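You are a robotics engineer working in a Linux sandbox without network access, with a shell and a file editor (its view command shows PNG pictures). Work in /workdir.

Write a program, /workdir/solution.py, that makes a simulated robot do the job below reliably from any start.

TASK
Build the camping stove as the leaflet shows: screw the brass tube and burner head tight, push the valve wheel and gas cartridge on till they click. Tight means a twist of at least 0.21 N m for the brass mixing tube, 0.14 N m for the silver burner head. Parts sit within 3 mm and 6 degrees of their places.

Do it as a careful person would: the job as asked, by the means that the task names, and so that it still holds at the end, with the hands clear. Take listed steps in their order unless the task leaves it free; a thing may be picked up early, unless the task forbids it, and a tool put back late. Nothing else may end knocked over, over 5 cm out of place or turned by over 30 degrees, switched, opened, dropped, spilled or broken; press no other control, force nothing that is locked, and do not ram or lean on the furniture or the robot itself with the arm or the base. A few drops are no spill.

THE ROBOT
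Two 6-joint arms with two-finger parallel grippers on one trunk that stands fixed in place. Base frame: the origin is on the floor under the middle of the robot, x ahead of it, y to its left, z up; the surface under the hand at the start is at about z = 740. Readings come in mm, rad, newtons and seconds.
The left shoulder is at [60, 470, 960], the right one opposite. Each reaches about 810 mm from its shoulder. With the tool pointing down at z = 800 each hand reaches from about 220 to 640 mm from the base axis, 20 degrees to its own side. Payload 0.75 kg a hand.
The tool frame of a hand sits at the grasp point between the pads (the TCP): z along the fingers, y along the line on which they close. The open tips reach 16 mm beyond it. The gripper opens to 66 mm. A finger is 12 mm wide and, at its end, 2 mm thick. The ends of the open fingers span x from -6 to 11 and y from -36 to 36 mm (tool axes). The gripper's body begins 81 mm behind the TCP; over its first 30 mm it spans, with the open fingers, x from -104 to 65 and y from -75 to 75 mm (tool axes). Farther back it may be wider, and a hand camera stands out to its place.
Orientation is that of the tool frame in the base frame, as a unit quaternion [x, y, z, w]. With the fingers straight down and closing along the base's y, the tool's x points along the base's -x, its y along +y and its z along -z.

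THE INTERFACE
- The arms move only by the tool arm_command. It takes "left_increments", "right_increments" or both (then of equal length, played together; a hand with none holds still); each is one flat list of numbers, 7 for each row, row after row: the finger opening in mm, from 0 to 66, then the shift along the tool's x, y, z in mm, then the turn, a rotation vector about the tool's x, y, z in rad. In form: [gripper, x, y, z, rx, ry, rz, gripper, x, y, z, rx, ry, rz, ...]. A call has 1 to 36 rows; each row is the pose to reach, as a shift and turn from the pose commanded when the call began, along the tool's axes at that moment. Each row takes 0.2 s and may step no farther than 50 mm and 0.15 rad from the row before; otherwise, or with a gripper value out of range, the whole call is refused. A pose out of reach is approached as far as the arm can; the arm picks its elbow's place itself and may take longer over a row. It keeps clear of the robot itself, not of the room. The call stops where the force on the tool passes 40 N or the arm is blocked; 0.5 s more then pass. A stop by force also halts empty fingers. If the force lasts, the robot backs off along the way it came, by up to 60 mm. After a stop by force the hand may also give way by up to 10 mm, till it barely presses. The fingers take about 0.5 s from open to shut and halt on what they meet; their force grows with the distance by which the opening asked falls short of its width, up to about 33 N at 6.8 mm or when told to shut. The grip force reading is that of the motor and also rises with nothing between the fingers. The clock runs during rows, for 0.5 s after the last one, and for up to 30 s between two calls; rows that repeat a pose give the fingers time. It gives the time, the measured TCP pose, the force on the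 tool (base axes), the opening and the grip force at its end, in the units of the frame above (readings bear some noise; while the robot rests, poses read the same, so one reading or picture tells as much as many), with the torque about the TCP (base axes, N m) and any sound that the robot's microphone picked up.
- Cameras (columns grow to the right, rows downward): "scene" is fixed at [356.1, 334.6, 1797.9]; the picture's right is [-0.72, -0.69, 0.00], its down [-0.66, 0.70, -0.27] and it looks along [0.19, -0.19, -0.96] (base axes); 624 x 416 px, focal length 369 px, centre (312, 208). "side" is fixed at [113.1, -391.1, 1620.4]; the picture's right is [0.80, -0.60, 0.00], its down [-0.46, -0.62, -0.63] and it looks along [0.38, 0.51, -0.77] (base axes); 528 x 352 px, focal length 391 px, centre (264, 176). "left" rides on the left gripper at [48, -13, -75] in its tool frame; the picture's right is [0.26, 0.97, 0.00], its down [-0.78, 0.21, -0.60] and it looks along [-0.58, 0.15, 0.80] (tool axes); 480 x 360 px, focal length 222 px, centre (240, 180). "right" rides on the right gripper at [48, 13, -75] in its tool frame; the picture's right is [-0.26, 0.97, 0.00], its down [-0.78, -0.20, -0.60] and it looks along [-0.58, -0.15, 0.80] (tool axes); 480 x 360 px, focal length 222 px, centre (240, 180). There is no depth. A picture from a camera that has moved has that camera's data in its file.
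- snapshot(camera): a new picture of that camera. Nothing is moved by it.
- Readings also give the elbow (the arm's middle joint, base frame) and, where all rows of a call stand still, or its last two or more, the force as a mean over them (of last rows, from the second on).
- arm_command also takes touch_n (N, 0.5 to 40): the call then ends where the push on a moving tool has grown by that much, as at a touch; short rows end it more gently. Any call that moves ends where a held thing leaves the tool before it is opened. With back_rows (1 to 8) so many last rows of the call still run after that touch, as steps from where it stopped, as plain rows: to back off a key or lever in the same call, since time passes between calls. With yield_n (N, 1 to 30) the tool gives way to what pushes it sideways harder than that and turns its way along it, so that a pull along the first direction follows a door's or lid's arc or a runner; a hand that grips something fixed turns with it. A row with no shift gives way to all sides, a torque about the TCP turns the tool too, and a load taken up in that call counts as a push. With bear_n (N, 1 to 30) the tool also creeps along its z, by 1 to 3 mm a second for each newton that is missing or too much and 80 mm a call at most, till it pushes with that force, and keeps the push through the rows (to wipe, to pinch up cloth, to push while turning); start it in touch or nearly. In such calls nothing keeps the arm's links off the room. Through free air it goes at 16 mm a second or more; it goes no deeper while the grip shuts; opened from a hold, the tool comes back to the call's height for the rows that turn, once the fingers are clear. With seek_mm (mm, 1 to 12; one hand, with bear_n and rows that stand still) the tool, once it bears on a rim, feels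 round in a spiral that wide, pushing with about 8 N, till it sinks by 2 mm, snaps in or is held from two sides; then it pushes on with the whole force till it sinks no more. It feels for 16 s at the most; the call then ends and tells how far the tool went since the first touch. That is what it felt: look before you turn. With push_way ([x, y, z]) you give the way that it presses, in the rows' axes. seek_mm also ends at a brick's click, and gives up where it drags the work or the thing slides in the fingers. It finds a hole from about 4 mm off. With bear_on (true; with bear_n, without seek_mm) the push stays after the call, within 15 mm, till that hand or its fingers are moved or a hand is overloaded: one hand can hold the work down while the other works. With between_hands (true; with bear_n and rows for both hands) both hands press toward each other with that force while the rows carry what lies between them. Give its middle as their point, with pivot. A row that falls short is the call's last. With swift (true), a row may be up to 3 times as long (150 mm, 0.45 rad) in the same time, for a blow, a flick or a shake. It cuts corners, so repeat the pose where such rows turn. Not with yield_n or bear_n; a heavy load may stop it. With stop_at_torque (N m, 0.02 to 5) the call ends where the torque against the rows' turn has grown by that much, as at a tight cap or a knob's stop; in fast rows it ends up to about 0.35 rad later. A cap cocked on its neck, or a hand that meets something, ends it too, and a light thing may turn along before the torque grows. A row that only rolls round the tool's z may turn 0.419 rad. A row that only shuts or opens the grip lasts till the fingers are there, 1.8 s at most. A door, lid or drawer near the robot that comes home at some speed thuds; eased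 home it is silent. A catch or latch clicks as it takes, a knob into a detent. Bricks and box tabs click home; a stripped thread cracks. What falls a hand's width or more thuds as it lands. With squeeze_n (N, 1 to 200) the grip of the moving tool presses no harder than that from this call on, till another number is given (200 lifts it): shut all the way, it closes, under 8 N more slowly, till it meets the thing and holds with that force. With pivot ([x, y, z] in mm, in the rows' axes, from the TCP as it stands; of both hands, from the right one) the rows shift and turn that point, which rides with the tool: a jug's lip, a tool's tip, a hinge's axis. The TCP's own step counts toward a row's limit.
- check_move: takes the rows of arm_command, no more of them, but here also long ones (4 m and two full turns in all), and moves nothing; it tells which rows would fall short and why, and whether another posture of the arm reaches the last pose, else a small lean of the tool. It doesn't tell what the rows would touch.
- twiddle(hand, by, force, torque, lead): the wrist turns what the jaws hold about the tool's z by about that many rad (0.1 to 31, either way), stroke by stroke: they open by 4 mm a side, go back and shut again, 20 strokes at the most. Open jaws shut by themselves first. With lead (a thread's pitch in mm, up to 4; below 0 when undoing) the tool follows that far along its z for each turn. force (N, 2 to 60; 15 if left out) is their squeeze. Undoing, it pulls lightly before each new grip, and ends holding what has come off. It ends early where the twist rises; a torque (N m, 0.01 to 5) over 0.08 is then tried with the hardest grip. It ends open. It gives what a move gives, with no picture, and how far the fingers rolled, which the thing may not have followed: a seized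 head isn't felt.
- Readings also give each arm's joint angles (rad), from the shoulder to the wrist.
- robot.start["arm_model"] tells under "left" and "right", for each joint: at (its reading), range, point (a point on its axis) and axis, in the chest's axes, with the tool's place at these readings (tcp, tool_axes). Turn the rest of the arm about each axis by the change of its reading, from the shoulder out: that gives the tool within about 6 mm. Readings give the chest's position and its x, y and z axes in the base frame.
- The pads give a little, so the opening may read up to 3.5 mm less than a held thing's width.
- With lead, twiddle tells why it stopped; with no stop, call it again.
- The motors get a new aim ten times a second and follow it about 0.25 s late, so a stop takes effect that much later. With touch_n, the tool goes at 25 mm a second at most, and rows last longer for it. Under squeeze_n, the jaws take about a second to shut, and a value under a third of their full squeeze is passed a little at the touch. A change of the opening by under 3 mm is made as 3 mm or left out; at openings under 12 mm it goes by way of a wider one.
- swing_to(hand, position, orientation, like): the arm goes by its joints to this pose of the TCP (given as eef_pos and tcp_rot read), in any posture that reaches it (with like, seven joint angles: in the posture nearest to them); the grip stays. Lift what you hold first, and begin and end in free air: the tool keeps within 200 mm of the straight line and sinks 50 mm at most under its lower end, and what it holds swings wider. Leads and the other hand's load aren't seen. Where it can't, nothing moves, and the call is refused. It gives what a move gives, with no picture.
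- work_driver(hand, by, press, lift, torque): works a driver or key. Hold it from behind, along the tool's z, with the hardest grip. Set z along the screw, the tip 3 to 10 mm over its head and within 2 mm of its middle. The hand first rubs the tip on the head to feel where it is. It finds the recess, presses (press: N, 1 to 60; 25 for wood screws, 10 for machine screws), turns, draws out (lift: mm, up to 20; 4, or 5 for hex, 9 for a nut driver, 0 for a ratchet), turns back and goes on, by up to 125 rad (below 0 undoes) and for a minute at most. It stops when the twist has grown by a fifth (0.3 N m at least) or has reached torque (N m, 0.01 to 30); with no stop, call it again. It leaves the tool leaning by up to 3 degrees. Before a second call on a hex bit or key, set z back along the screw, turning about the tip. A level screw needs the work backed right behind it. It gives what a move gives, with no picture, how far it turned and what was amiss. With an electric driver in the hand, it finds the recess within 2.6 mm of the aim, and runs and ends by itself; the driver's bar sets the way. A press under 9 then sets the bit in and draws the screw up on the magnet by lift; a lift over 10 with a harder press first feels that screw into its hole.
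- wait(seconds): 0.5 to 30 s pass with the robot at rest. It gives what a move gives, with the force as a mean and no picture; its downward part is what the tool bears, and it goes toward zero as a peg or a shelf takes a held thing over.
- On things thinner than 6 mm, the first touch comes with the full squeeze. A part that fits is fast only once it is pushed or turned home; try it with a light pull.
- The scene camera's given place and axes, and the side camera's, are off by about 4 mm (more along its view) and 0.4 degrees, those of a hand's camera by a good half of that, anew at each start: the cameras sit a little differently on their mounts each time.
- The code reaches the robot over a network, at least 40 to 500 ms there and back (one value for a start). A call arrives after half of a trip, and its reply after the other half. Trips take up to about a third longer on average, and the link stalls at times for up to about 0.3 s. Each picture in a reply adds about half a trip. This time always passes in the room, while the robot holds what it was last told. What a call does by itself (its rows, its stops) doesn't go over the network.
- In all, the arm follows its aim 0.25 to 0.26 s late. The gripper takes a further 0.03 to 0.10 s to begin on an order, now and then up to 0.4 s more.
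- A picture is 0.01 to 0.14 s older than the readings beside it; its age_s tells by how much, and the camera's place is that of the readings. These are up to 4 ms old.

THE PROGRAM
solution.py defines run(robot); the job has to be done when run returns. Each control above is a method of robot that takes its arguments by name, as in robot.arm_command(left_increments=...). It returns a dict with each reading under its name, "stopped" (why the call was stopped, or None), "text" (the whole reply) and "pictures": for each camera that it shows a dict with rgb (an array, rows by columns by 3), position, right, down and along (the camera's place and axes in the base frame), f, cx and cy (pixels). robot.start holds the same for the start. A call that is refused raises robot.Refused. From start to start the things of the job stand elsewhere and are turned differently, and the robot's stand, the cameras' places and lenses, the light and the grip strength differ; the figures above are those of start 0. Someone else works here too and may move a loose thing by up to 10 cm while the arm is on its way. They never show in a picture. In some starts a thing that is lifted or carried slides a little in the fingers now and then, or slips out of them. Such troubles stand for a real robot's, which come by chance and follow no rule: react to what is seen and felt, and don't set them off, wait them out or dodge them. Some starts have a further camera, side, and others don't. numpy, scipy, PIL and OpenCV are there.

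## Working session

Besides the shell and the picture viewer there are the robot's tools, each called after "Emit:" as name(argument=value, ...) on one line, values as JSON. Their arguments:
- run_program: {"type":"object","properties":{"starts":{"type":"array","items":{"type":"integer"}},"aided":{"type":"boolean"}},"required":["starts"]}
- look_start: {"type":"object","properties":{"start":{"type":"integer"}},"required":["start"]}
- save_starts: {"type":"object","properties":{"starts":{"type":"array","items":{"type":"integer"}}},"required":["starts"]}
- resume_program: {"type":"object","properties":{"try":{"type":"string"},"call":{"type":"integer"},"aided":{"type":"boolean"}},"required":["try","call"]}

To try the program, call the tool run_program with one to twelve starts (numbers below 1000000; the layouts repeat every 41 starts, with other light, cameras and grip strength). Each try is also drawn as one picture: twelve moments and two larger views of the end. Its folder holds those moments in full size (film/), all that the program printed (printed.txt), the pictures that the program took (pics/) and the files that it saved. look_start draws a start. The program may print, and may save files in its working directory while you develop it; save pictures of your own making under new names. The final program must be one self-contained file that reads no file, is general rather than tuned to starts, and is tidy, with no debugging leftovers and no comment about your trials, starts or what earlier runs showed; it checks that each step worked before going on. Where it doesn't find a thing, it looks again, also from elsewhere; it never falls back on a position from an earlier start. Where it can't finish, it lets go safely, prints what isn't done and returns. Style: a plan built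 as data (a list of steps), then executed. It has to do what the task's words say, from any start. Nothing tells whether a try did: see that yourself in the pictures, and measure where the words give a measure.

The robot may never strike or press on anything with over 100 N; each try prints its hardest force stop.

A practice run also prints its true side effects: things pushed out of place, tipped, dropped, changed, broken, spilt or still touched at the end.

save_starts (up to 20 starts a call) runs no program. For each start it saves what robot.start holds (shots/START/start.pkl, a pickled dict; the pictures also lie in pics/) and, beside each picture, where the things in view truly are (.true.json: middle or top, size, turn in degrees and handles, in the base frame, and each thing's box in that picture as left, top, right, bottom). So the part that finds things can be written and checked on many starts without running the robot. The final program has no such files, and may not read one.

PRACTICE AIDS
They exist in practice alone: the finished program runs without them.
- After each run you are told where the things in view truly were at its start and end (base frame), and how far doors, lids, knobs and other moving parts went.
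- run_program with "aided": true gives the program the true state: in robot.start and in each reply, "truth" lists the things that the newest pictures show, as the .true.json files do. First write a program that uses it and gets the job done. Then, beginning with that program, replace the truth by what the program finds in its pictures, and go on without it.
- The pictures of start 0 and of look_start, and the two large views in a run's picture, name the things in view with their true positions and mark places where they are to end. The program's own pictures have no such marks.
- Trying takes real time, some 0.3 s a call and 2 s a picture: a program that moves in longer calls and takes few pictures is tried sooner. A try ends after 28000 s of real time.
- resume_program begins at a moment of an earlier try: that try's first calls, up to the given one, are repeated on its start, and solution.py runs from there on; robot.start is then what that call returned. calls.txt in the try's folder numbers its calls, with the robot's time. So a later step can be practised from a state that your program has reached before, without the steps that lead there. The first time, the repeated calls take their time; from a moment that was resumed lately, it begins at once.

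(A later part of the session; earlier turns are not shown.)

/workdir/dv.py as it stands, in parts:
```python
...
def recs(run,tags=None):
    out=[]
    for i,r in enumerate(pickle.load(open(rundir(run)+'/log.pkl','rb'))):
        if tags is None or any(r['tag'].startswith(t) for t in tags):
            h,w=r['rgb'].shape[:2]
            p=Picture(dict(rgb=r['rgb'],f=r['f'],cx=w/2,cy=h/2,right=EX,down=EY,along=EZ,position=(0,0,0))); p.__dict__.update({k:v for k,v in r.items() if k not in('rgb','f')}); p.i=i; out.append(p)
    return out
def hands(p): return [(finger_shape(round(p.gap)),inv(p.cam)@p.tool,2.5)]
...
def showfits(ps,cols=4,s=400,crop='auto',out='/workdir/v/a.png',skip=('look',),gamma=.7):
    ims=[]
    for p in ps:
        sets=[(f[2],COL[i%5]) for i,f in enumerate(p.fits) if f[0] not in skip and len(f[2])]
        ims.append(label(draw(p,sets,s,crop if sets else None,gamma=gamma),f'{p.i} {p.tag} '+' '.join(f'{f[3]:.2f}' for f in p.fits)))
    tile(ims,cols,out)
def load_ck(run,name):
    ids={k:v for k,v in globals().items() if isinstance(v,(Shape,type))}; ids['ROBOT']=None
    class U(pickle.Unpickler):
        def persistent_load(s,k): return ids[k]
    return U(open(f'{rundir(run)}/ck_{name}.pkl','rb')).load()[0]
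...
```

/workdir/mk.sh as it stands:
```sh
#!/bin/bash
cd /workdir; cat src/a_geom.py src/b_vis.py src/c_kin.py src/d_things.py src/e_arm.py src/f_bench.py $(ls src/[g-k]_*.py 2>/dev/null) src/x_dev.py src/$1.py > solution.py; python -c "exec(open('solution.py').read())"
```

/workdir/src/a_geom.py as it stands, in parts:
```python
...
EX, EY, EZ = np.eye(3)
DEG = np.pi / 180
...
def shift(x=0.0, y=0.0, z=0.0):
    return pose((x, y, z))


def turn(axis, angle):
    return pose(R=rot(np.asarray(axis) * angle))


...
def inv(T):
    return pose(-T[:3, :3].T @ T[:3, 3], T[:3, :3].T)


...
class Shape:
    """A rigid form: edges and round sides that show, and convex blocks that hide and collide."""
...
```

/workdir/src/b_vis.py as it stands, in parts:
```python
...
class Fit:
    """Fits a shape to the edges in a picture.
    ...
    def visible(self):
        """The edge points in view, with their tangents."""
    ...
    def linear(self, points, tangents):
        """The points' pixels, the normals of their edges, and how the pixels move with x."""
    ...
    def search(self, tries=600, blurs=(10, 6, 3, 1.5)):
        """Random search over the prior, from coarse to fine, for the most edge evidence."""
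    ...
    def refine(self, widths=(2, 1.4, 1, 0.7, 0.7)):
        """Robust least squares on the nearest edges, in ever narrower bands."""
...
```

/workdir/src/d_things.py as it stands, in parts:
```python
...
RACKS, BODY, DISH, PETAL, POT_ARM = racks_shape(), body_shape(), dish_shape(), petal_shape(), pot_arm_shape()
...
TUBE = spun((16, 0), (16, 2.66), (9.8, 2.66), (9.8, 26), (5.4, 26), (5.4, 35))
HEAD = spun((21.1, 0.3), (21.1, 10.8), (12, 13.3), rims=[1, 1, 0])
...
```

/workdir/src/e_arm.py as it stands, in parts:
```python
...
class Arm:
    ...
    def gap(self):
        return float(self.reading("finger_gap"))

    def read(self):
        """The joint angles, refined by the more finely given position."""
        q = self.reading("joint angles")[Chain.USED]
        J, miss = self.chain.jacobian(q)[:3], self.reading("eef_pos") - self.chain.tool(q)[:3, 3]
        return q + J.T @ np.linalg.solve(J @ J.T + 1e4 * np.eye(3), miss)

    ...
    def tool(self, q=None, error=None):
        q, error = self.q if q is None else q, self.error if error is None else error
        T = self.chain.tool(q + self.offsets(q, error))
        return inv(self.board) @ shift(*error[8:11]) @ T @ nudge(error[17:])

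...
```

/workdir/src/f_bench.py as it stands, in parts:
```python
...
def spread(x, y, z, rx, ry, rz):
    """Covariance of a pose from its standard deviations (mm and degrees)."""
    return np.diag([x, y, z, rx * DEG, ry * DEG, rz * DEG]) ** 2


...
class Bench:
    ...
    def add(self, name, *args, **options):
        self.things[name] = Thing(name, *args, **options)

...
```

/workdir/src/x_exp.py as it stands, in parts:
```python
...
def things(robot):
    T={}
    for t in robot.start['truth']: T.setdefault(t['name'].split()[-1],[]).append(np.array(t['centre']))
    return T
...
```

View /workdir/runs/036_start128/film.png

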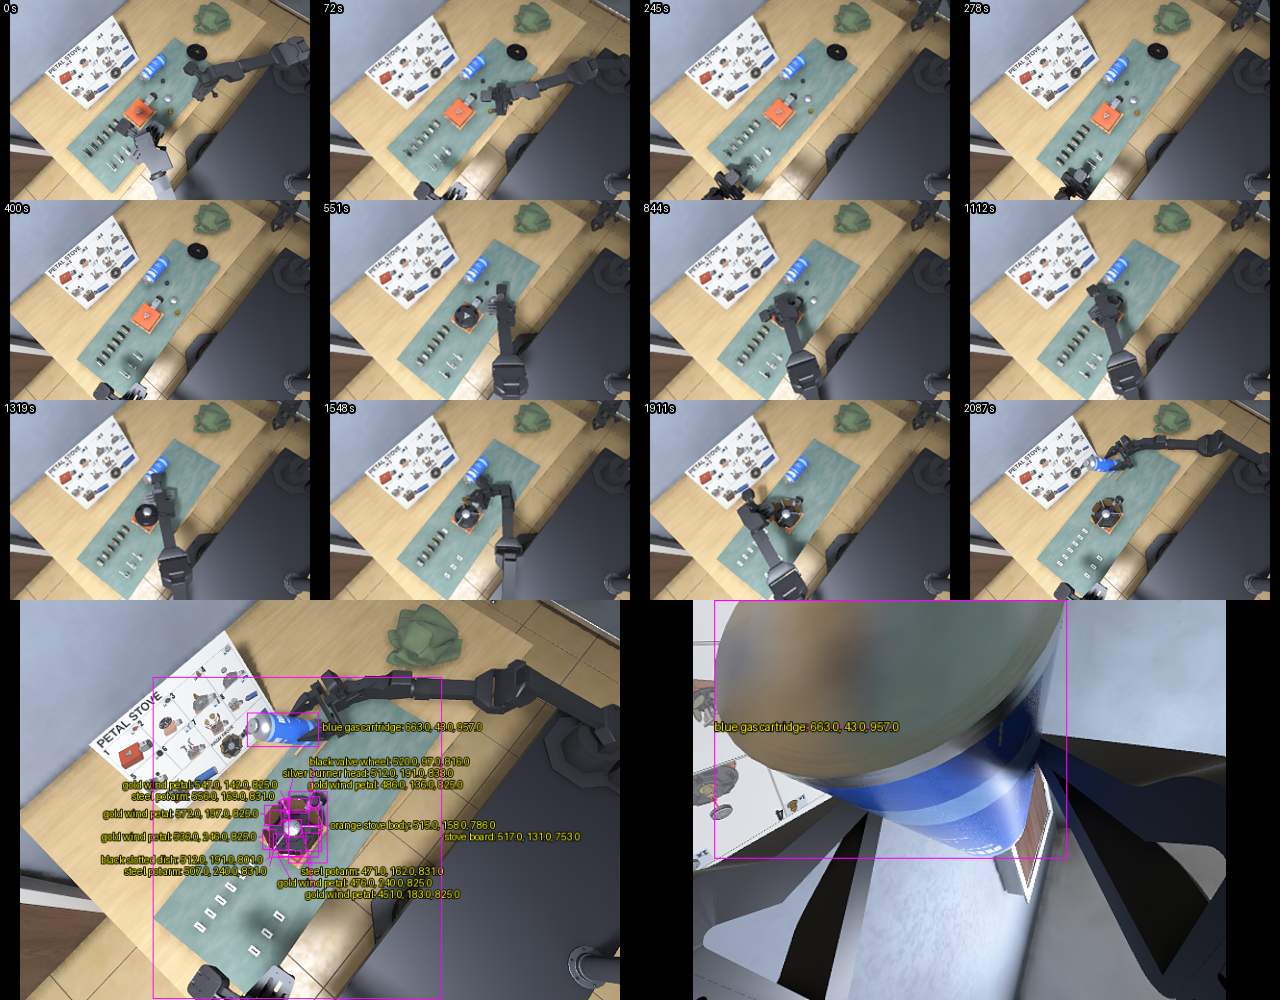

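```bash
cd /workdir && grep -A90 "STEP cartridge" runs/036_start132/notes.txt | grep -v " look " | sed 's/  */ /g' | cut -c1-150 | head -52; echo; grep -A90 "STEP cartridge" runs/036_start145/notes.txt | grep -v " look " | sed 's/  */ /g' | cut -c1-150 | head -40
```

```text
[2244] STEP cartridge
 - board n1150 sup0.67 z0.2 [ 0.01 -0.08 -0.04 -0. -0. -0.02] #164
 - board n675 sup0.73 z0.2 [-0.25 -0.01 0. -0. -0. 0.06] #165
 r cartridge n247 sup0.85 z0.9 [-0.72 0.75 -0.5 -0.04 -0.01 -0. ] #166
[2269] direct 3.13 stretch 491.97 tilt 75.0 lean 0.0
 r cartridge n182 sup0.82 z0.8 [-0.49 -0.24 0.89 -0.22 0.11 0. ] #167
 r cartridge n186 sup0.75 z0.6 [-0.24 0.46 -0.38 0.13 -0.09 -0. ] #168
 r cartridge n177 sup0.69 z0.2 [ 0.16 -0.07 -0.08 -0.07 -0.05 0. ] #169
[2293] pick right cartridge gap 64.9 off [ 0. -0.43 -0.32 -0.25 -0.11 0.2 ]
[2295] haul [ 1.4 1.1 -11.8] [ 111.82 -240.37 58.31] 554.7
[2298] haul [ 2.2 1.7 -5.4] [ 113.85 -240.03 59.89] 554.65
[2301] haul [20.9 11. -8.7] [ 122.72 -234.25 100.9 ] 555.28
[2305] haul [ 3.4 2.3 -6. ] [ 103.36 -243.65 69.35] 545.77
[2308] haul [14.2 8.2 -9.4] [ 110.8 -240.59 104.11] 546.16
[2311] haul [ 9.4 4.6 -4.2] [ 93.27 -249.57 76.32] 537.42
[2312] direct 0.04 stretch 491.51 tilt 74.89 lean 0.0
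 r body n968 sup0.66 z2.3 [ 0.21 0.63 0.26 -0.16 -0.26 0.34] #170
 r near n173 sup0.69 z1.9 [-0.49 -0.46 -0.43 0.12 0.1 0.03] #170
 r far n173 sup0.69 z1.9 [-0.49 -0.45 -0.44 0.13 0.1 0.03] #170
[2321] toward [0. 0.] 18.3 -> [-0.6 0.42 19.52 0.12 -0.17 -0.16] [-12.8 -9.1 0. ]
[2323] toward [0. 0.] 13.3 -> [ 0.03 0.31 13.92 0.04 -0.15 -0.15] [-12.9 -9.8 -0.3]
 r body n964 sup0.64 z1.5 [ 0.05 1.19 -0.12 -0.01 -0.04 0.01] #171
 r near n171 sup0.68 z0.9 [ 0.02 -0.12 0.42 -0.16 -0.14 0.01] #171
 r far n170 sup0.68 z0.8 [ 0.02 -0.13 0.44 -0.17 -0.14 0.01] #171
[2327] try 0 [0. 0.] [0. 0.] [ 0.36 0.36 11. ]
[2330] toward [0. 0.] 5.3 -> [ 0.8 0.25 7.62 -0.2 0.19 0.24] [-15.7 -12.3 2.6]
[2331] push 3 -> [ 0.76 0.17 7.36 -0.29 0.3 0.01] [-3.3 -5.6 1.4]
[2333] push 6 -> [ 0.03 0.49 6.56 -0.22 0.64 0.02] [-3.7 -7.8 -0.5]
[2335] push 9 -> [ 0.01 1.11 5.29 -0.02 0.86 0.27] [-10. -15.3 0.8]
[2337] push 8 -> [-0.15 0.96 5.01 -0. 1. 0.31] [-2.2 -9.2 2.6]
[2339] push 10 -> [-0.06 1.37 4.6 0.25 1.11 0.28] [ -3.8 -12. 1.9]
[2340] push 12 -> [-0.05 1.32 4.43 0.21 1.06 0.25] [-12.5 -21. -0.6]
[2342] push 14 -> [-0.14 2.15 3.71 0.36 0.98 0.11] [-13.3 -23.3 0.3]
[2344] push 16 -> [0.08 2.54 2.56 0.47 1.26 0.37] [ -7.2 -21.6 -0.4]
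[2346] push 18 -> [0.19 3.2 1.93 0.74 1.28 0.34] [-11. -27.9 0.2]
[2348] push 20 -> [0.39 4.21 1.14 1.07 1.24 0.21] [-14.4 -29.2 0. ]
 !! call 941 arm_command t=2349.1 ['stopped in row 3 (right hand): the arm was blocked; the commanded pose is now the measured one']
[2349] TROUBLE the cartridge doesn't click
CHECKPOINT cartridge+ call 943
[2353] STEP cartridge
[2353] direct 0.04 stretch 493.78 tilt 74.85 lean 0.0
 r body n964 sup0.29 z3.0 [ 0.33 1.22 0.95 -0.04 0.16 -0.01] #172
 r near n183 sup0.62 z4.6 [ 5.21 -17.46 -0.71 -9.61 -2.82 -0.24] #172
 r far n190 sup0.58 z2.9 [ 5.66 -18.73 -5.79 -9.78 -2.91 -0.17] #172
[2363] toward [0. 0.] 18.3 -> [ 3.28 7.86 16.19 0.68 -0.37 0.83] [-4.8 -2.5 2.4]
[2365] toward [0. 0.] 13.3 -> [-1.1 1.63 12.53 0.15 0.12 -0.17] [-8.9 -3.1 1.7]
 r body n858 sup0.31 z2.2 [ 0.28 1.37 -0.32 -0.15 0.06 -0.1 ] #173
 r near n181 sup0.71 z1.6 [-0.38 0.23 1.8 0.08 0.14 -0.04] #173
 r far n181 sup0.71 z0.7 [-0.37 0.21 1.82 0.07 0.13 -0.04] #173
[2372] try 0 [0. 0.] [0. 0.] [ 1.67 0.03 12.03]
[2374] toward [0. 0.] 5.3 -> [ 2.39 -0.04 10.71 -0.26 -0.08 0.17] [-12.8 -9.7 3.5]
[2376] push 3 -> [ 0.74 -0.92 10.35 -0.72 0.52 0.19] [9.2 1.9 0.4]

[1709] STEP cartridge
 - board n1121 sup0.65 z0.2 [ 0.07 0.5 -0.01 -0. -0. -0.04] #134
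 - board n789 sup0.70 z0.3 [-0.28 0.42 -0.06 -0. -0. 0.04] #135
 r cartridge n289 sup0.85 z0.9 [ 0.08 0.92 -0.29 -0.07 -0.16 -0. ] #136
[1731] direct 0.3 stretch 490.29 tilt 90.0 lean 0.0
 r cartridge n164 sup0.86 z0.9 [-0.15 0.67 0.54 0.09 0.32 0. ] #137
 r cartridge n152 sup0.85 z0.3 [-0.1 -0.3 -0.01 -0.07 0.06 -0. ] #138
 r cartridge n153 sup0.83 z0.3 [ 0.18 -0.11 -0.19 -0.01 -0.14 -0. ] #139
[1752] pick right cartridge gap 64.1 off [-0.21 -0.61 -0.51 0.18 -0.04 -0.16]
[1754] lifted 46.04 64.1
[1754] direct 0.03 stretch 490.32 tilt 89.96 lean 0.0
 r body n524 sup0.65 z3.3 [-0.06 1.91 0.64 0.21 -0.17 0.18] #140
 r near n151 sup0.77 z0.4 [ 0.18 0.01 -0.2 0.17 -0.05 -0.04] #140
 r far n151 sup0.77 z0.3 [ 0.17 0.01 -0.2 0.17 -0.05 -0.03] #140
[1761] toward [0. 0.] 18.3 -> [ 4.89 13.55 16.99 0.85 -0.44 0.72] [-11.3 -12.1 17. ]
[1764] toward [0. 0.] 13.3 -> [ 6.76 11.78 15.38 0.42 -0.52 0.44] [-11. -14.6 20.7]
 r body n535 sup0.65 z1.6 [ 0.13 0.54 0.12 0.24 -0.12 0.06] #141
 r near n153 sup0.76 z2.6 [-0.47 -4.96 0.26 -4.01 0.26 -0.01] #141
 r far n153 sup0.76 z1.1 [-0.45 -4.99 0.28 -4.04 0.24 0. ] #141
[1772] TROUBLE the right hand doesn't get to where it should
CHECKPOINT cartridge+ call 693
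[1776] STEP cartridge
[1776] direct 0.03 stretch 481.05 tilt 86.12 lean 0.0
 r body n606 sup0.61 z1.1 [ 0.05 0.32 -0.32 -0.11 -0.11 0.09] #142
 r near n157 sup0.65 z7.2 [ 0.27 -0.61 -3.24 -4.97 -0.24 0.08] #142
 r far n162 sup0.62 z2.6 [ 0.36 -1.04 -6.02 -5.05 -0.28 0.09] #142
[1786] TROUBLE the cartridge slipped out of the right hand
 r peek n137 sup0.70 z4.6 [ -0.51 -13.18 -0.84 -4.31 0.17 -0. ] #143
 r peekbody n90 sup0.55 z0.7 [ 0.62 0.06 -0.76 0.02 -0.06 -0.01] #143
[1788] peek open can [-5.25 6.4 8.38 -3.57 0.7 ] body [ 0.12 4.67 1.74 3.74 0.12 -0.16] gap 65.9 0.0 tool [ -5.43 -223.8 18.14]
CHECKPOINT cartridge++ call 700
[1792] STEP cartridge
 - board n1122 sup0.65 z0.1 [-0.02 0. 0. 0. -0. -0.02] #144
 - board n789 sup0.71 z0.1 [ 0.01 0.03 -0.02 -0. -0. -0.02] #145
 r cartridge n301 sup0.80 z1.1 [ 0.24 0.68 -1.14 -0.34 0.66 0. ] #146
[1827] direct 0.04 stretch 491.32 tilt 90.0 lean 0.0
 r cartridge n174 sup0.80 z0.5 [ 0.1 -0.24 0.14 -0.2 0.08 -0. ] #147
 r cartridge n164 sup0.77 z0.2 [ 0.11 0.14 -0.16 0. -0.07 -0. ] #148
 r cartridge n156 sup0.77 z0.6 [ 0.06 0.61 -0.24 -0.02 -0.06 0. ] #149
[1858] pick right cartridge gap 63.7 off [ 0.5 -0.02 0.72 0.01 0.2 -0.44]
```

```bash
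cd /workdir && python - <<'E'
exec(open('dv.py').read())
R=recs('036_start145'); S=recs('036_start132')
showfits([R[139],R[140],R[141],R[143],S[171],S[172]],cols=3,s=1.2,crop=(0,0,480,360),skip=('look','far'))
E
```

```text
(no output)
```

View /workdir/v/a.png

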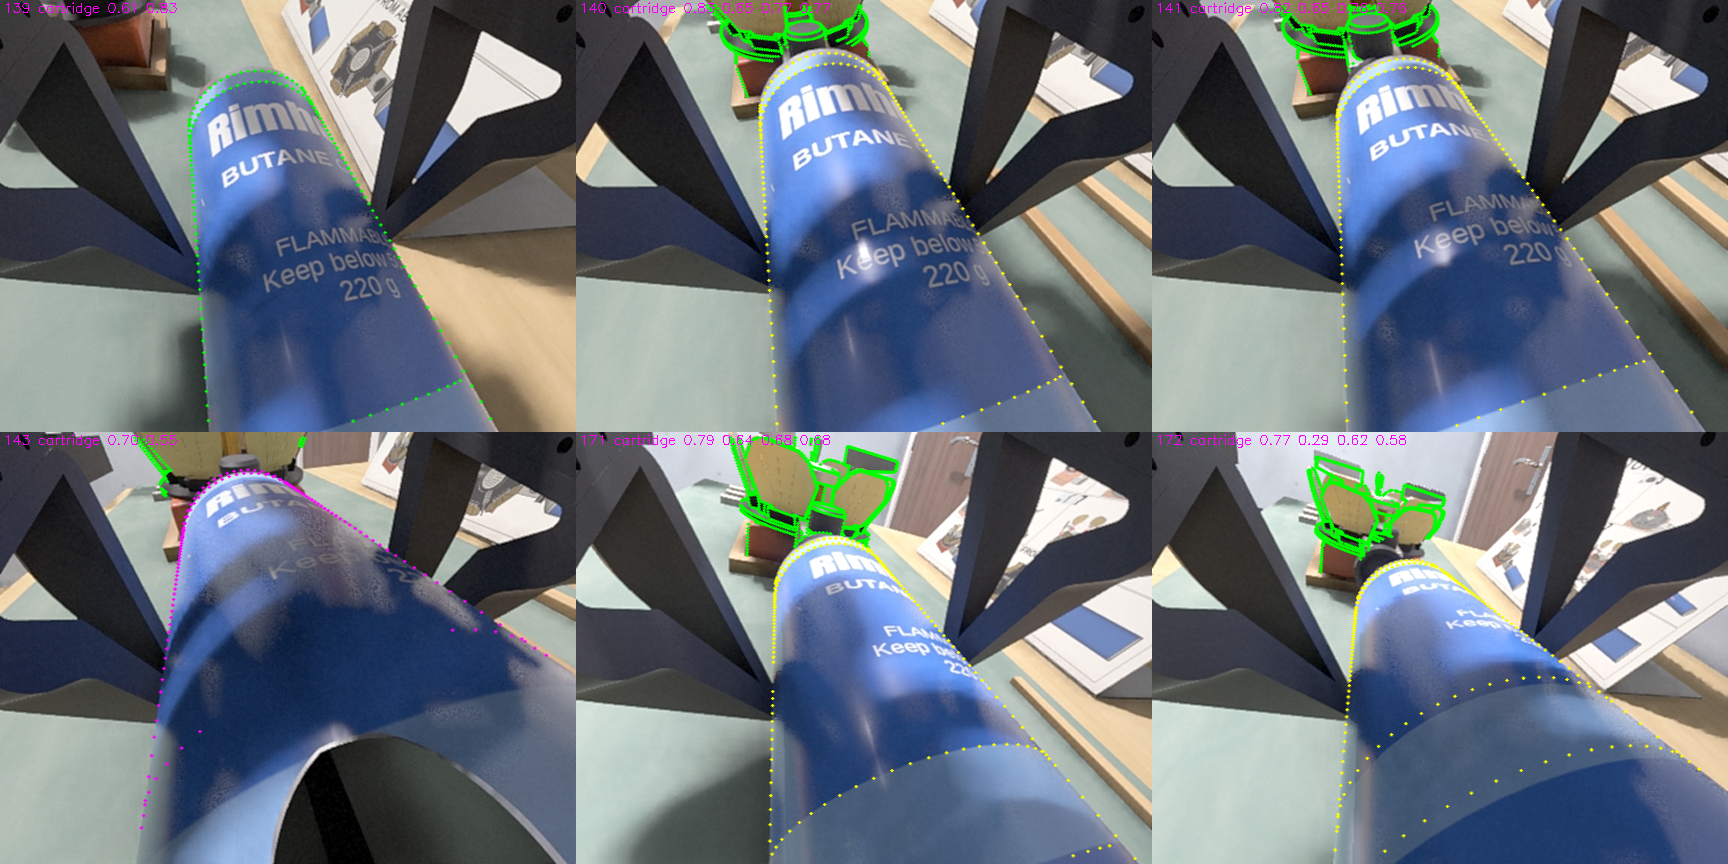

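```bash
cd /workdir && python - <<'E'
exec(open('dv.py').read())
R=recs('036_start145')
ims=[cv2.resize(R[i].rgb[...,::-1].copy(),None,fx=1.5,fy=1.5) for i in (134,144)]
cv2.imwrite('v/a.png',np.hstack(ims))
for i in (140,141):
    p=R[i]; print(p.q,p.tool[:3,3], p.things['cartridge'][:3,3])
E
cat src/d_things.py | head -130
```

```text
[ 0.73  0.63  1.54  0.1   0.95 -0.93] [  -3.2  -237.72   42.51] [  -2.03 -140.96   45.79]
[ 0.74  0.67  1.49  0.09  0.94 -0.91] [   3.66 -228.12   34.81] [   5.25 -131.19   38.76]


# ---------------------------------------------------------------- the things (mm)
# The board's frame has its origin on the board under the stove's boss; the racks lie toward +y.
def spun(*profile, rims=None, step=1.5):
    """A round shape from (radius, height) pairs; rims tells which of them show as edges."""
    shape = Shape(step)
    rims = rims or [1] * len(profile)
    for k, ((r0, z0), (r1, z1)) in enumerate(zip(profile, profile[1:])):
        if z1 > z0:
            shape.cone(r0, z0, r1, z1, (False, False))
    for (r, z), shown in zip(profile, rims):
        if shown:
            shape.circle(r, z)
    return shape


def plate(outline, half, pieces):
    """A flat part in the x-z plane, made of convex pieces of its outline."""
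    shape = Shape(2.0)
    front, back = (np.insert(np.array(outline, float), 1, y, axis=1) for y in (half, -half))
    for piece in pieces:
        shape.block(front[piece], back[piece])
    for a, b in zip(front, back):
        shape.line(a, b)
    return shape.loop(front).loop(back)


def socket(T, half, mouth, floor):
    """A socket of the dish, whose mouth has the pose T."""
    top = put(T, oblong(*half, 0))
    foot = top - np.outer((top[:, 2] - floor) / T[2, 2], T[:3, 2])
    return Shape(2.0).prism(top, foot).loop(put(T, oblong(*mouth, 0)))


PETAL_RACKS = [shift(50, 125 + 40 * k) for k in range(6)]
ARM_RACKS = [shift(-95, 190 + 50 * k) for k in range(3)]
PETAL_MOUTHS = [turn(EZ, (30 + 60 * k) * DEG) @ shift(53.45, 0, 13.9) @ turn(EY, 17 * DEG) @ turn(EZ, np.pi / 2)
                for k in range(6)]
ARM_MOUTHS = [turn(EZ, 120 * k * DEG) @ shift(39.6, 0, 14.55) for k in range(3)]


def racks_shape():
    """What is fixed on the board: the stove's nest, the cartridge's rails and the racks."""
    shape = Shape(2.5)
    shape.loop(oblong(66.7, 66.7, 12.45)).loop(oblong(66.7, 66.7, 0)).loop(oblong(56.5, 56.5, 12.45))
    wall = Shape().block(*[oblong(66.7, 5.1, z) + [0, 61.6, 0] for z in (0, 12.45)])
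    for k in range(4):
        shape.add(wall, turn(EZ, k * np.pi / 2))
    for x in (93, 137):
        shape.block(*[oblong(3, 55.5, z) + [x, -245, 0] for z in (0, 6)])
    for racks, x, y, z in ((PETAL_RACKS, 14.56, 6.44, 10.36), (ARM_RACKS, 13.66, 7.0, 11.3)):
        for T in racks:
            shape.add(Shape().box((-x, x), (-y, y), (0, z)), T)
    return shape


def body_shape():
    shape = Shape(2.5).rounded_box((-54, 54), (-54, 54), (0, 38.44), 3.85)
    shape.prism(ring(19.26, 3, 49.2, np.pi / 2), ring(19.26, 3, 38.44, np.pi / 2))
    shape.add(spun((3.67, 49.2), (3.67, 62.7)))
    shape.rounded_box((-13.7, 13.7), (-70, -51), (17.5, 37.1), 1.2)
    shape.rounded_box((-16.8, 16.8), (-107.7, -67.4), (15.6, 52.4), 1.2)
    shape.add(spun((2.9, 52.4), (2.9, 62.5)), shift(y=-94.1))
    return shape.add(spun((22.2, 107.7), (22.2, 120.9), step=2.5), shift(z=33.3) @ turn(EX, np.pi / 2))


def dish_shape():
    """+x points to a corner of the three-cornered hole."""
    shape = spun((64, 0), (64, 3.53), (27.07, 3.53), (27.07, 12), step=2.0).loop(ring(22.7, 3, 12))
    for T in ARM_MOUTHS:
        shape.add(socket(T, (11.9, 4.88), (9.9, 2.87), 3.53))
    for T in PETAL_MOUTHS:
        shape.add(socket(T, (12.45, 4.38), (10.54, 2.33), 3.53))
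    return shape


def petal_shape():
    half = [(9, 0), (9, 11.94), (19.93, 11.94), (29.52, 39.8), (21.93, 53.58), (14.65, 58.08)]
    return plate(half + [(-x, z) for x, z in half[::-1]], 1.0, [[0, 1, 10, 11], list(range(2, 10))])


def pot_arm_shape():
    """+x points to the long end."""
    outline = [(-7.93, 0), (7.93, 0), (7.93, 54.6), (33.9, 60.5), (33.9, 68.4), (-12.9, 68.4),
               (-12.9, 54.6), (-7.93, 54.6)]
    return plate(outline, 1.5, [[0, 1, 2, 7], [2, 3, 4, 5, 6]])


RACKS, BODY, DISH, PETAL, POT_ARM = racks_shape(), body_shape(), dish_shape(), petal_shape(), pot_arm_shape()
BOARD = Shape(2.5).add(Shape(6).box((-165, 165), (-500, 380), (-15, 0), False)).add(RACKS)
TUBE = spun((16, 0), (16, 2.66), (9.8, 2.66), (9.8, 26), (5.4, 26), (5.4, 35))
HEAD = spun((21.1, 0.3), (21.1, 10.8), (12, 13.3), rims=[1, 1, 0])
WHEEL = spun((12.5, 0), (12.5, 14.45), (10.7, 16.85))
CARTRIDGE = spun((16.6, 0), (16.6, 8.6), (26, 13.6), (32, 20.6), (32.5, 29.6), (32.5, 184.6),
                 rims=[1, 1, 0, 0, 1, 1], step=3.0)
CARTRIDGE.circle(32.5, 39.2).circle(32.5, 150.2).circle(32.5, 165.6).circle(32.5, 180.3)  # the label's bands
TABLE = Shape().block(*[oblong(500, 900, z) for z in (-15, -60)])
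LEAFLET = Shape().block(oblong(100, 330, -15) + [275, 0, 0], oblong(50, 330, 280) + [345, 0, 0])
WEIGHTS = {DISH: 1.0, CARTRIDGE: 3.2}  # N; the other parts are light


@lru_cache(None)
def finger_shape(opening):
    """Both fingers, in the tool's frame."""
    shape = Shape()
    tip = [(x, y, 17) for x in (-2.5, 9) for y in (0, 2)]
    root = [(-26, 5, -48), (18, 4, -35), (-22, 25, -38), (16, 25, -36), (-26, 25, -75), (20, 25, -75), (-26, 6, -75)]
    knuckle = [(x, y, z) for x, z in ((16, -33), (27, -44), (27, -60), (16, -75)) for y in (4, 25)]
    for side in (1, -1):
        for corners in (tip + root, knuckle):
            shape.block((np.array(corners) + [0, opening / 2, 0]) * [1, side, 1])
    return shape


@lru_cache(None)
def hand_shape(opening, margin=0):
    """The fingers with the rail, motors and cameras behind them, the latter grown by a margin."""
    shape = Shape().add(finger_shape(opening))
    for xs, y, zs in (((-26, 18), 76, (-72, -100)), ((-42, 24), 26, (-100, -215)),
                      ((-107, -40), 25, (-95, -140)), ((18, 65), 27, (-69, -96))):
        xs, zs = np.add(xs, (-margin, margin)), np.add(zs, (margin, -margin))
        shape.block([(x, side * (y + margin), z) for x in xs for side in (1, -1) for z in zs])
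    return shape
```

View /workdir/v/a.png

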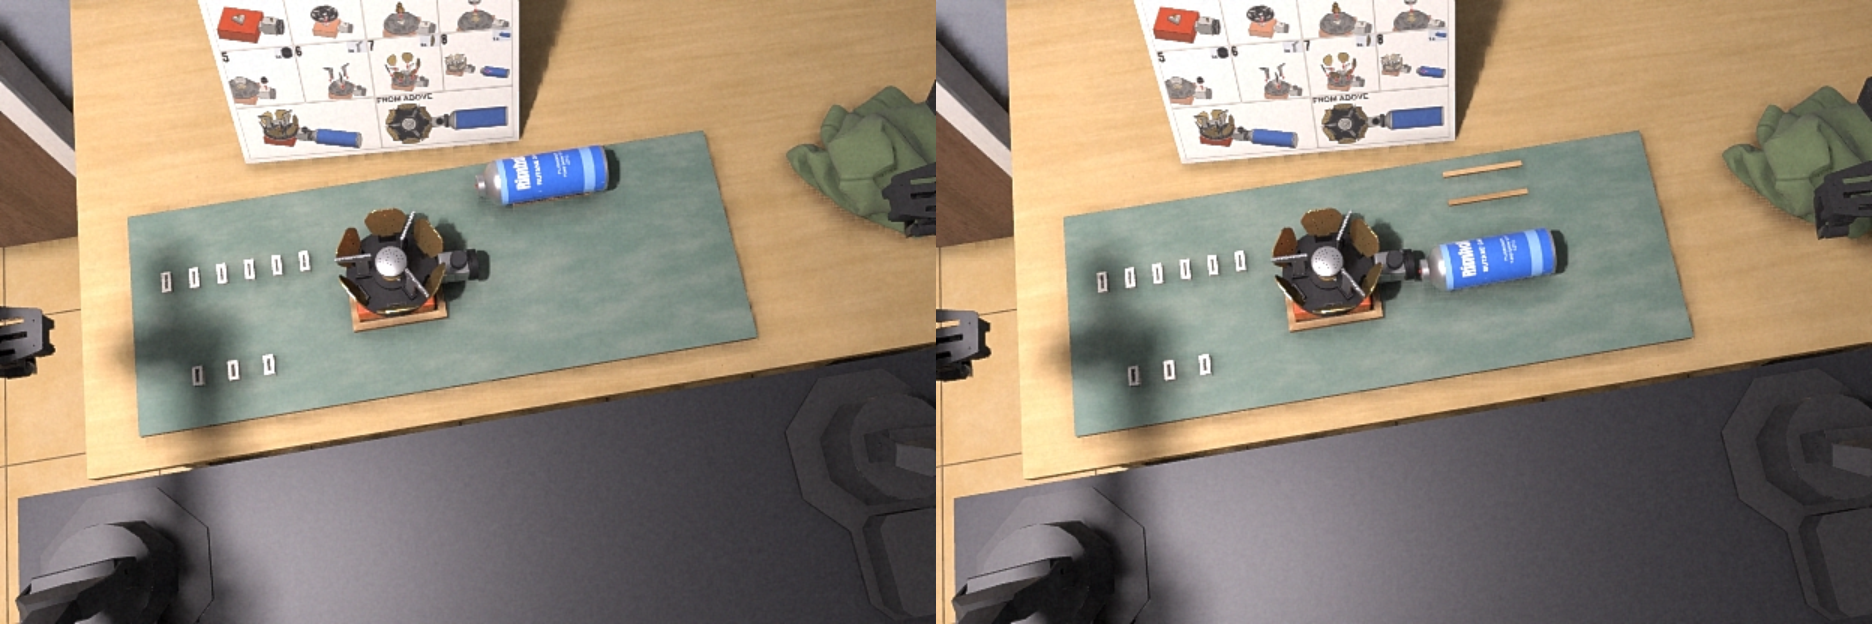

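```bash
cd /workdir && grep -A34 "STEP cartridge" runs/036_start145/notes.txt | sed 's/  */ /g' | cut -c1-150 | head -34; python - <<'E'
exec(open('dv.py').read())
R=recs('036_start145')
for i in (139,140,141,142):
    p=R[i]; print(p.tool[:3].ravel(), p.things['cartridge'][:3,3], p.error[:8]*57.3,p.error[8:11])
W=load_ck('036_start145','cartridge'); a=W.bench.right; print(a.lag.T*1e3, W.bench.left.lag.T*1e3)
E
```

```text
[1709] STEP cartridge
 - board n1121 sup0.65 z0.2 [ 0.07 0.5 -0.01 -0. -0. -0.04] #134
 - board n789 sup0.70 z0.3 [-0.28 0.42 -0.06 -0. -0. 0.04] #135
 r look n88 sup0.70 z0.8 [ 0.01 0.18 -0.01 -0.06 0.02 -0.03] #136
 r cartridge n289 sup0.85 z0.9 [ 0.08 0.92 -0.29 -0.07 -0.16 -0. ] #136
[1731] direct 0.3 stretch 490.29 tilt 90.0 lean 0.0
 r look n323 sup0.72 z0.8 [ 0.14 0.08 -0.11 0.03 -0.08 0.04] #137
 r cartridge n164 sup0.86 z0.9 [-0.15 0.67 0.54 0.09 0.32 0. ] #137
 r look n262 sup0.66 z0.7 [-0.1 0.15 -0.05 -0. -0.01 0.02] #138
 r cartridge n152 sup0.85 z0.3 [-0.1 -0.3 -0.01 -0.07 0.06 -0. ] #138
 r look n231 sup0.61 z0.6 [ 0.11 -0.01 -0.09 0.02 -0.01 -0.03] #139
 r cartridge n153 sup0.83 z0.3 [ 0.18 -0.11 -0.19 -0.01 -0.14 -0. ] #139
[1752] pick right cartridge gap 64.1 off [-0.21 -0.61 -0.51 0.18 -0.04 -0.16]
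[1754] lifted 46.04 64.1
[1754] direct 0.03 stretch 490.32 tilt 89.96 lean 0.0
 r look n176 sup0.83 z1.0 [ 0.14 -0.12 0.17 0.08 -0.03 -0.02] #140
 r body n524 sup0.65 z3.3 [-0.06 1.91 0.64 0.21 -0.17 0.18] #140
 r near n151 sup0.77 z0.4 [ 0.18 0.01 -0.2 0.17 -0.05 -0.04] #140
 r far n151 sup0.77 z0.3 [ 0.17 0.01 -0.2 0.17 -0.05 -0.03] #140
[1761] toward [0. 0.] 18.3 -> [ 4.89 13.55 16.99 0.85 -0.44 0.72] [-11.3 -12.1 17. ]
[1764] toward [0. 0.] 13.3 -> [ 6.76 11.78 15.38 0.42 -0.52 0.44] [-11. -14.6 20.7]
 r look n168 sup0.82 z0.6 [ 0.19 -0.01 -0.03 -0.01 -0.01 -0.02] #141
 r body n535 sup0.65 z1.6 [ 0.13 0.54 0.12 0.24 -0.12 0.06] #141
 r near n153 sup0.76 z2.6 [-0.47 -4.96 0.26 -4.01 0.26 -0.01] #141
 r far n153 sup0.76 z1.1 [-0.45 -4.99 0.28 -4.04 0.24 0. ] #141
[1772] TROUBLE the right hand doesn't get to where it should
CHECKPOINT cartridge+ call 693
[1776] STEP cartridge
[1776] direct 0.03 stretch 481.05 tilt 86.12 lean 0.0
 r look n211 sup0.74 z1.1 [ 0.17 -0.2 0.13 0.05 -0.03 -0.05] #142
 r body n606 sup0.61 z1.1 [ 0.05 0.32 -0.32 -0.11 -0.11 0.09] #142
 r near n157 sup0.65 z7.2 [ 0.27 -0.61 -3.24 -4.97 -0.24 0.08] #142
 r far n162 sup0.62 z2.6 [ 0.36 -1.04 -6.02 -5.05 -0.28 0.09] #142
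[1786] TROUBLE the cartridge slipped out of the right hand
[   0.     -0.99    0.17  112.67   -1.     -0.     -0.01 -239.2     0.01   -0.17   -0.99   43.83] [ 114.77 -142.14   33.11] [ 0.31  0.16 -0.65 -1.51 -0.61  3.6   0.    0.1 ] [-11.07  -3.12  -1.64]
[  -0.01   -1.     -0.02   -3.2    -1.      0.01    0.06 -237.72   -0.06    0.02   -1.     42.51] [  -2.03 -140.96   45.79] [ 0.31  0.16 -0.58 -1.51 -0.6   3.61  0.    0.08] [-11.04  -3.14  -1.75]
[  -0.01   -1.     -0.      3.66   -1.      0.01    0.07 -228.12   -0.07    0.     -1.     34.81] [   5.25 -131.19   38.76] [ 0.31  0.15 -0.57 -1.51 -0.61  3.61  0.    0.08] [-11.05  -3.12  -1.76]
[   0.01   -1.     -0.02  -12.01   -0.99   -0.01    0.13 -232.16   -0.13    0.02   -0.99   34.4 ] [ -12.95 -135.25   39.29] [ 0.32  0.15 -0.52 -1.52 -0.61  3.61  0.    0.07] [-11.03  -3.13  -1.86]
[[ 0.23  4.28 -1.86  0.14  1.43  2.59]
 [ 2.61 10.36  5.51  3.79  4.02  3.12]] [[-3.19 -1.15  6.03  5.35 -2.22 -7.02]
 [ 1.86 13.84  5.72  1.59  3.25  0.8 ]]
```

```bash
cd /workdir && cat > t31.py <<'E'
exec(open('dv.py').read())
for d in sorted(glob.glob(f'runs/{sys.argv[1]}*')):
    L=pickle.load(open(d+'/log.pkl','rb')); last={}
    for r in L:
        if 'things' in r: last[r['tag']]=gap(np.eye(4),r['things']['body'])*[1,1,1,57.3,57.3,57.3]
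    print(d[-8:],' | '.join(f"{k[:2]+k[-1:]} y{v[1]:.1f} z{v[2]:.1f} rx{v[3]:.1f}" for k,v in last.items() if k in('head','wheel','pot arm 1','pot arm 3','petal 3','petal 6','cartridge')))
E
python t31.py 036; python t31.py 035; grep -A60 "STEP wheel" runs/036_start145/notes.txt | grep -E "thumb|body|toward" | sed 's/  */ /g' | cut -c1-120
```

```text
start124 hed y-0.9 z-0.7 rx0.1 | whl y-0.4 z1.0 rx-0.3 | po1 y0.0 z0.1 rx-0.3 | po3 y0.3 z0.4 rx-0.2
start127 hed y0.9 z-0.8 rx0.5 | whl y0.7 z1.0 rx0.3 | po1 y0.7 z0.2 rx0.1 | po3 y0.5 z0.4 rx-0.0 | pe3 y0.3 z0.5 rx0.1 | pe6 y0.6 z0.2 rx0.2 | cae y0.6 z0.2 rx0.2
start128 hed y0.5 z-0.5 rx0.4 | whl y0.2 z0.8 rx-0.0 | po1 y0.5 z0.2 rx0.2 | po3 y0.7 z0.2 rx0.1 | pe3 y-0.2 z0.2 rx-0.2 | pe6 y0.2 z0.3 rx0.2 | cae y0.2 z0.3 rx0.2
start129 hed y-0.3 z-0.8 rx0.3 | whl y-0.1 z0.3 rx-0.2 | po1 y0.4 z0.3 rx-0.1 | po3 y0.4 z0.5 rx-0.1 | pe3 y0.1 z0.5 rx-0.0
start131 hed y1.6 z0.1 rx1.2 | whl y0.1 z0.2 rx-0.1 | po1 y1.7 z1.4 rx0.5 | po3 y1.0 z-0.1 rx0.0 | pe3 y-0.1 z0.4 rx-0.1 | pe6 y0.4 z0.2 rx0.2 | cae y0.3 z0.7 rx0.0
start132 hed y1.5 z-0.4 rx0.5 | whl y-0.1 z0.5 rx-0.3 | po1 y0.5 z0.3 rx0.2 | po3 y0.4 z0.3 rx0.1 | pe3 y-0.4 z0.3 rx0.1 | pe6 y0.3 z0.1 rx0.3 | cae y0.5 z0.9 rx0.3
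start134 
start139 hed y-0.6 z0.1 rx-0.1 | whl y-0.4 z0.2 rx-0.4 | po1 y0.5 z0.4 rx0.1 | po3 y0.7 z0.7 rx0.2
start145 hed y-0.5 z-0.8 rx0.3 | whl y-0.3 z-0.1 rx0.3 | po1 y0.3 z0.5 rx1.8 | po3 y1.6 z1.2 rx2.4 | pe3 y1.1 z1.9 rx2.4 | pe6 y1.8 z1.9 rx3.4 | cae y4.1 z2.4 rx3.7
start146 
start153 hed y0.3 z-0.1 rx-0.0
start162 hed y-0.2 z-0.1 rx-0.0 | whl y0.4 z0.1 rx-0.1 | po1 y0.7 z0.4 rx0.3 | po3 y0.4 z0.6 rx0.3
start107 hed y0.6 z-0.4 rx0.7 | whl y0.4 z0.8 rx0.1 | po1 y5.9 z0.6 rx0.2 | po3 y0.7 z0.7 rx0.1 | pe3 y0.2 z0.6 rx0.1 | pe6 y0.7 z0.4 rx0.2 | cae y3.1 z0.9 rx-0.1
start121 hed y-0.1 z-0.1 rx-0.1 | whl y0.1 z0.1 rx-0.1 | po1 y0.2 z0.2 rx0.1 | po3 y1.0 z0.3 rx0.2
_start83 hed y0.4 z-0.8 rx0.2 | whl y-0.2 z0.4 rx-0.2 | po1 y0.3 z0.7 rx0.3 | po3 y0.4 z0.5 rx0.4 | pe3 y-0.5 z0.1 rx-0.4 | pe6 y0.3 z0.4 rx0.0 | cae y0.3 z0.4 rx0.0
_start84 hed y0.9 z-0.7 rx0.5 | whl y0.3 z0.6 rx0.0 | po1 y-0.1 z0.8 rx0.3 | po3 y-0.3 z0.5 rx0.1 | pe3 y0.3 z0.4 rx-0.1 | pe6 y-0.0 z0.4 rx0.1 | cae y-0.8 z0.3 rx0.1
_start85 hed y1.1 z-0.9 rx0.4 | whl y0.8 z-0.2 rx-0.2 | po1 y0.6 z-0.1 rx0.2 | po3 y0.5 z0.4 rx0.0 | pe3 y-0.7 z0.0 rx-0.2 | pe6 y0.1 z-0.1 rx0.2 | cae y3.3 z0.6 rx0.4
_start86 
_start87 
_start89 hed y0.3 z-0.8 rx0.7 | whl y0.1 z-0.3 rx-0.0 | po1 y0.4 z-0.2 rx-0.1 | po3 y0.3 z0.1 rx-0.2 | pe3 y-0.5 z0.3 rx-0.0 | pe6 y0.2 z-0.0 rx0.2 | cae y2.3 z0.8 rx0.3
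_start90 hed y0.7 z-0.1 rx0.7 | whl y0.0 z0.0 rx-0.3 | po1 y0.2 z0.8 rx0.1 | po3 y0.9 z0.2 rx0.4 | pe3 y-0.0 z0.9 rx-0.2 | pe6 y0.3 z0.2 rx0.3 | cae y3.2 z0.7 rx0.4
_start91 hed y-0.1 z-0.5 rx0.4 | whl y-0.1 z-0.1 rx-0.1 | po1 y0.2 z0.0 rx0.1 | po3 y0.0 z0.2 rx0.0
_start92 hed y0.3 z-0.2 rx0.1 | whl y-0.1 z0.0 rx-0.1 | po1 y0.4 z0.4 rx0.1 | po3 y0.9 z0.6 rx0.1 | pe3 y-0.1 z0.3 rx-0.1 | pe6 y0.2 z0.2 rx0.2 | cae y2.6 z1.0 rx0.3
_start94 hed y0.5 z-1.0 rx0.5 | whl y0.3 z0.6 rx0.0 | po1 y-0.1 z0.1 rx0.2 | po3 y-0.1 z-0.0 rx0.2 | pe3 y0.2 z0.9 rx-0.1 | pe6 y0.5 z1.0 rx0.3 | cae y0.0 z1.0 rx0.4
 r body n706 sup0.68 z2.2 [ 0.05 0.67 0.56 -0.08 0.22 -0.01] #71
[1031] toward [0. 0.] 19.9 -> [-0.69 0.14 21.24 0.27 0.02 0.03] [1.3 2.7 3.6]
[1032] toward [0. 0.] 14.9 -> [ 0.26 -0.14 13.76 -0.11 -0.09 0.03] [-10. -13.2 1.8]
 r body n512 sup0.65 z1.3 [-0.17 -0.1 0.45 0.02 0.13 -0.09] #72
[1036] toward [0. 0.] 3.9 -> [ 0.22 1.13 5.07 0.24 0.05 -0.01] [-7.1 -8.6 3.1]
[1037] toward (0, 0) -1 -> [ 0.86 0.97 1.05 0.22 -0.06 -0.12] [5.8 5.6 7. ]
 l body n563 sup0.73 z1.9 [-0.41 -0.29 -0.27 -0.01 0.32 0.07] #73
[1086] thumb 12 [ 0.74 -0.4 0.76] [-3.1 1.3 12.6]
[1088] thumb 15 [ 0.76 -0.85 1.75] [-2.8 0.6 13.6]
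[1090] thumb 18 [ 1.19 -1.75 2.08] [-1.2 -1.5 15.2]
[1091] thumb 21 [ 1.41 -2.01 2.55] [ 4.3 -10.2 19. ]
[1093] thumb 24 [ 2.1 -1.78 2.4 ] [-4.9 1.6 19.9]
[1095] thumb 27 [ 1.95 -1.88 2.97] [ 6.5 -11.9 24.1]
[1097] thumb 30 [ 3.92 -2.32 4.55] [ 7.9 -15.7 25.3]
 l body n921 sup0.54 z2.6 [ 0.22 -0.4 -0.46 0.36 -0.03 -0.56] #78
[1155] toward [0. 0.] 21 -> [ 1.9 -0.35 22.83 -0.32 -0.38 0.1 ] [ 2.3 -2.7 3.8]
[1157] toward [0. 0.] 16 -> [ 0.06 -0.84 15.96 -0.01 -0.06 0.03] [ 3.8 -3.4 3.3]
 l body n835 sup0.59 z4.3 [-0.37 0.83 1.1 0.83 0.21 0.02] #79
```

```bash
cd /workdir && cat > t32.py <<'E'
exec(open('dv.py').read())
R=recs('036_start145'); out=[]
for i in (73,78,79,80,86,94,104,118,132,140):
    p=R[i]
    if p.side is None: continue
    sh=Shape(2.5).add(BODY)
    for n,S in(('dish',DISH),('tube',TUBE),('head',HEAD)): sh.add(S,inv(p.things['body'])@p.things[n])
    res=[]
    for T in (np.eye(4),shift(0,2,3.5)@turn(EX,3.7*DEG)):
        f=Fit(p,sh,inv(p.cam)@T,spread(1,1.5,1.5,1.5,.5,.5),hands(p)).search().refine(); res.append(f)
    print(i,p.tag,*[(gap(np.eye(4),p.cam@f.T)*[1,1,1,57,57,57],round(f.support,2)) for f in res])
    if i in (79,94,118):
        f=res[1]; p.fits=[('x',f.T,f.linear(*f.visible())[0],f.support)]; out.append(p)
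showfits(out,cols=3,s=600)
E
OMP_NUM_THREADS=1 python t32.py | sed 's/array//g;s/  */ /g'
```

```text
73 wheel (([-0.07, -0.08, 0.2 , 0.56, 0.08, -0.42]), np.float64(0.7)) (([-0.23, 0.05, 0.47, 0.79, 0.16, -0.36]), np.float64(0.7))
78 pot arm 1 (([-0.64, 1.01, 1.2 , 3.12, 0.97, -0.61]), np.float64(0.67)) (([-0.66, 1.24, 1.24, 3.41, 0.98, -0.59]), np.float64(0.67))
79 pot arm 1 (([-0.41, 1.19, 0.61, 3.45, 0.69, -0.57]), np.float64(0.58)) (([-0.45, 1.22, 0.67, 3.49, 0.73, -0.57]), np.float64(0.58))
80 pot arm 1 (([-0.25, 1.3 , 0.41, 3.4 , 0.68, -0.53]), np.float64(0.61)) (([-0.27, 1.34, 0.48, 3.47, 0.7 , -0.52]), np.float64(0.61))
86 pot arm 2 (([-0.49, 0.1 , 0.86, 1.66, 0.51, -1.09]), np.float64(0.68)) (([-0.54, 0.27, 0.82, 1.86, 0.59, -1.09]), np.float64(0.68))
94 pot arm 3 (([-0.46, 2. , 1.23, 2.89, 0. , -0.59]), np.float64(0.61)) (([-0.37, 2.28, 1.48, 3.27, -0.05, -0.58]), np.float64(0.61))
104 petal 2 (([ 1.89, -0.88, 2.81, 0.93, -0.19, -0.59]), np.float64(0.76)) (([ 0.98, 1.15, 4.33, 2.77, -0.07, -0.29]), np.float64(0.81))
118 petal 4 (([-0.21, 1.57, 1.73, 3.06, 0.83, -0.18]), np.float64(0.55)) (([-0.3 , 1.63, 1.94, 3.16, 0.85, -0.17]), np.float64(0.56))
132 petal 6 (([ 0.08, 3.52, 4.13, 4.64, -0.21, -0.42]), np.float64(0.51)) (([ 0.1 , 3.64, 4.15, 4.72, -0.23, -0.4 ]), np.float64(0.51))
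140 cartridge (([-0.28, 2.58, 1.21, 1.54, 0.13, -0.42]), np.float64(0.37)) (([-0.57, 5.44, 2.72, 6.63, 0.02, -0.27]), np.float64(0.32))
```

View /workdir/v/a.png

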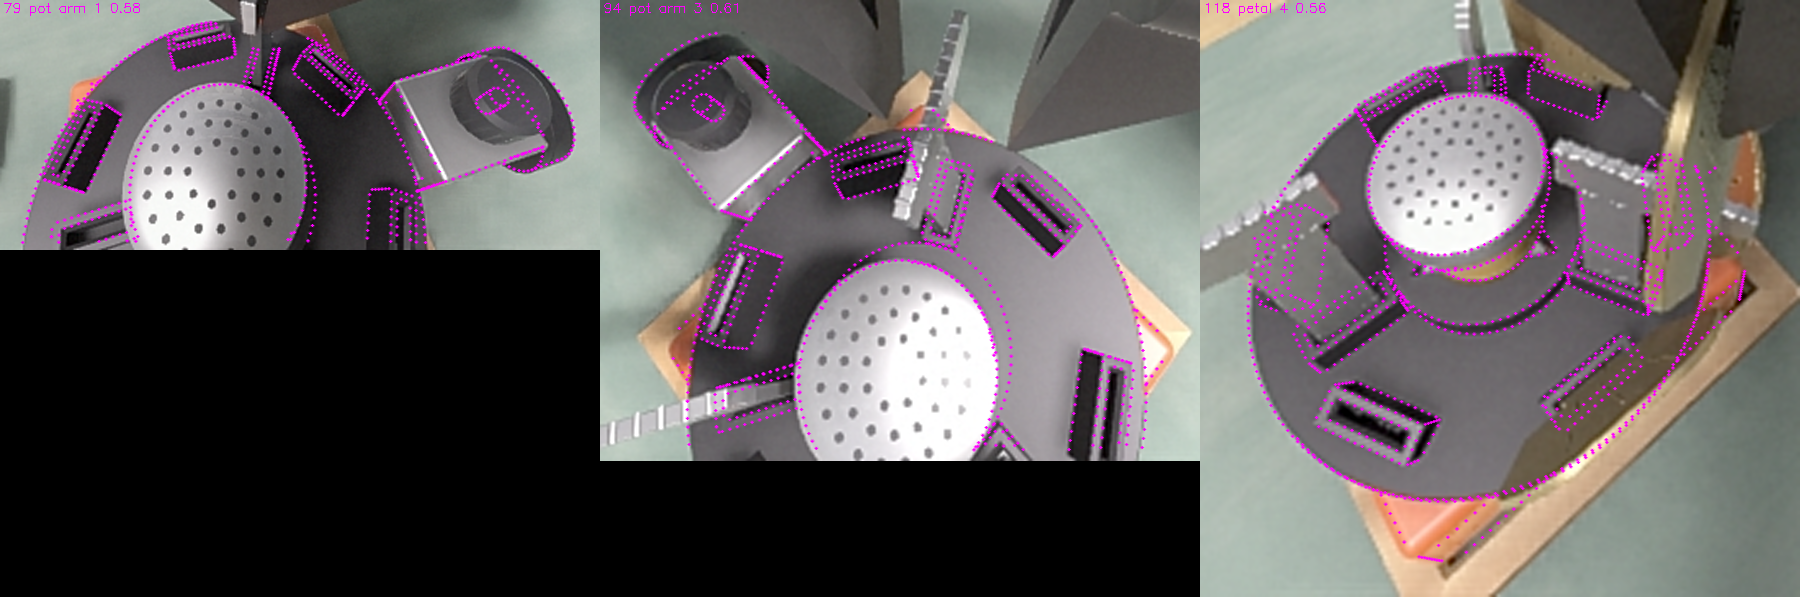

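```bash
cd /workdir && grep CHECKPOINT runs/036_start145/notes.txt | head -12; echo 'def main(robot): pass' > src/e0.py; ./mk.sh e0
```

```text
CHECKPOINT dish call 69
CHECKPOINT tube call 105
CHECKPOINT head call 239
CHECKPOINT wheel call 365
CHECKPOINT potarm1 call 419
CHECKPOINT potarm2 call 447
CHECKPOINT potarm3 call 475
CHECKPOINT petal1 call 504
CHECKPOINT petal2 call 547
CHECKPOINT petal3 call 571
CHECKPOINT petal4 call 597
CHECKPOINT petal5 call 618
```

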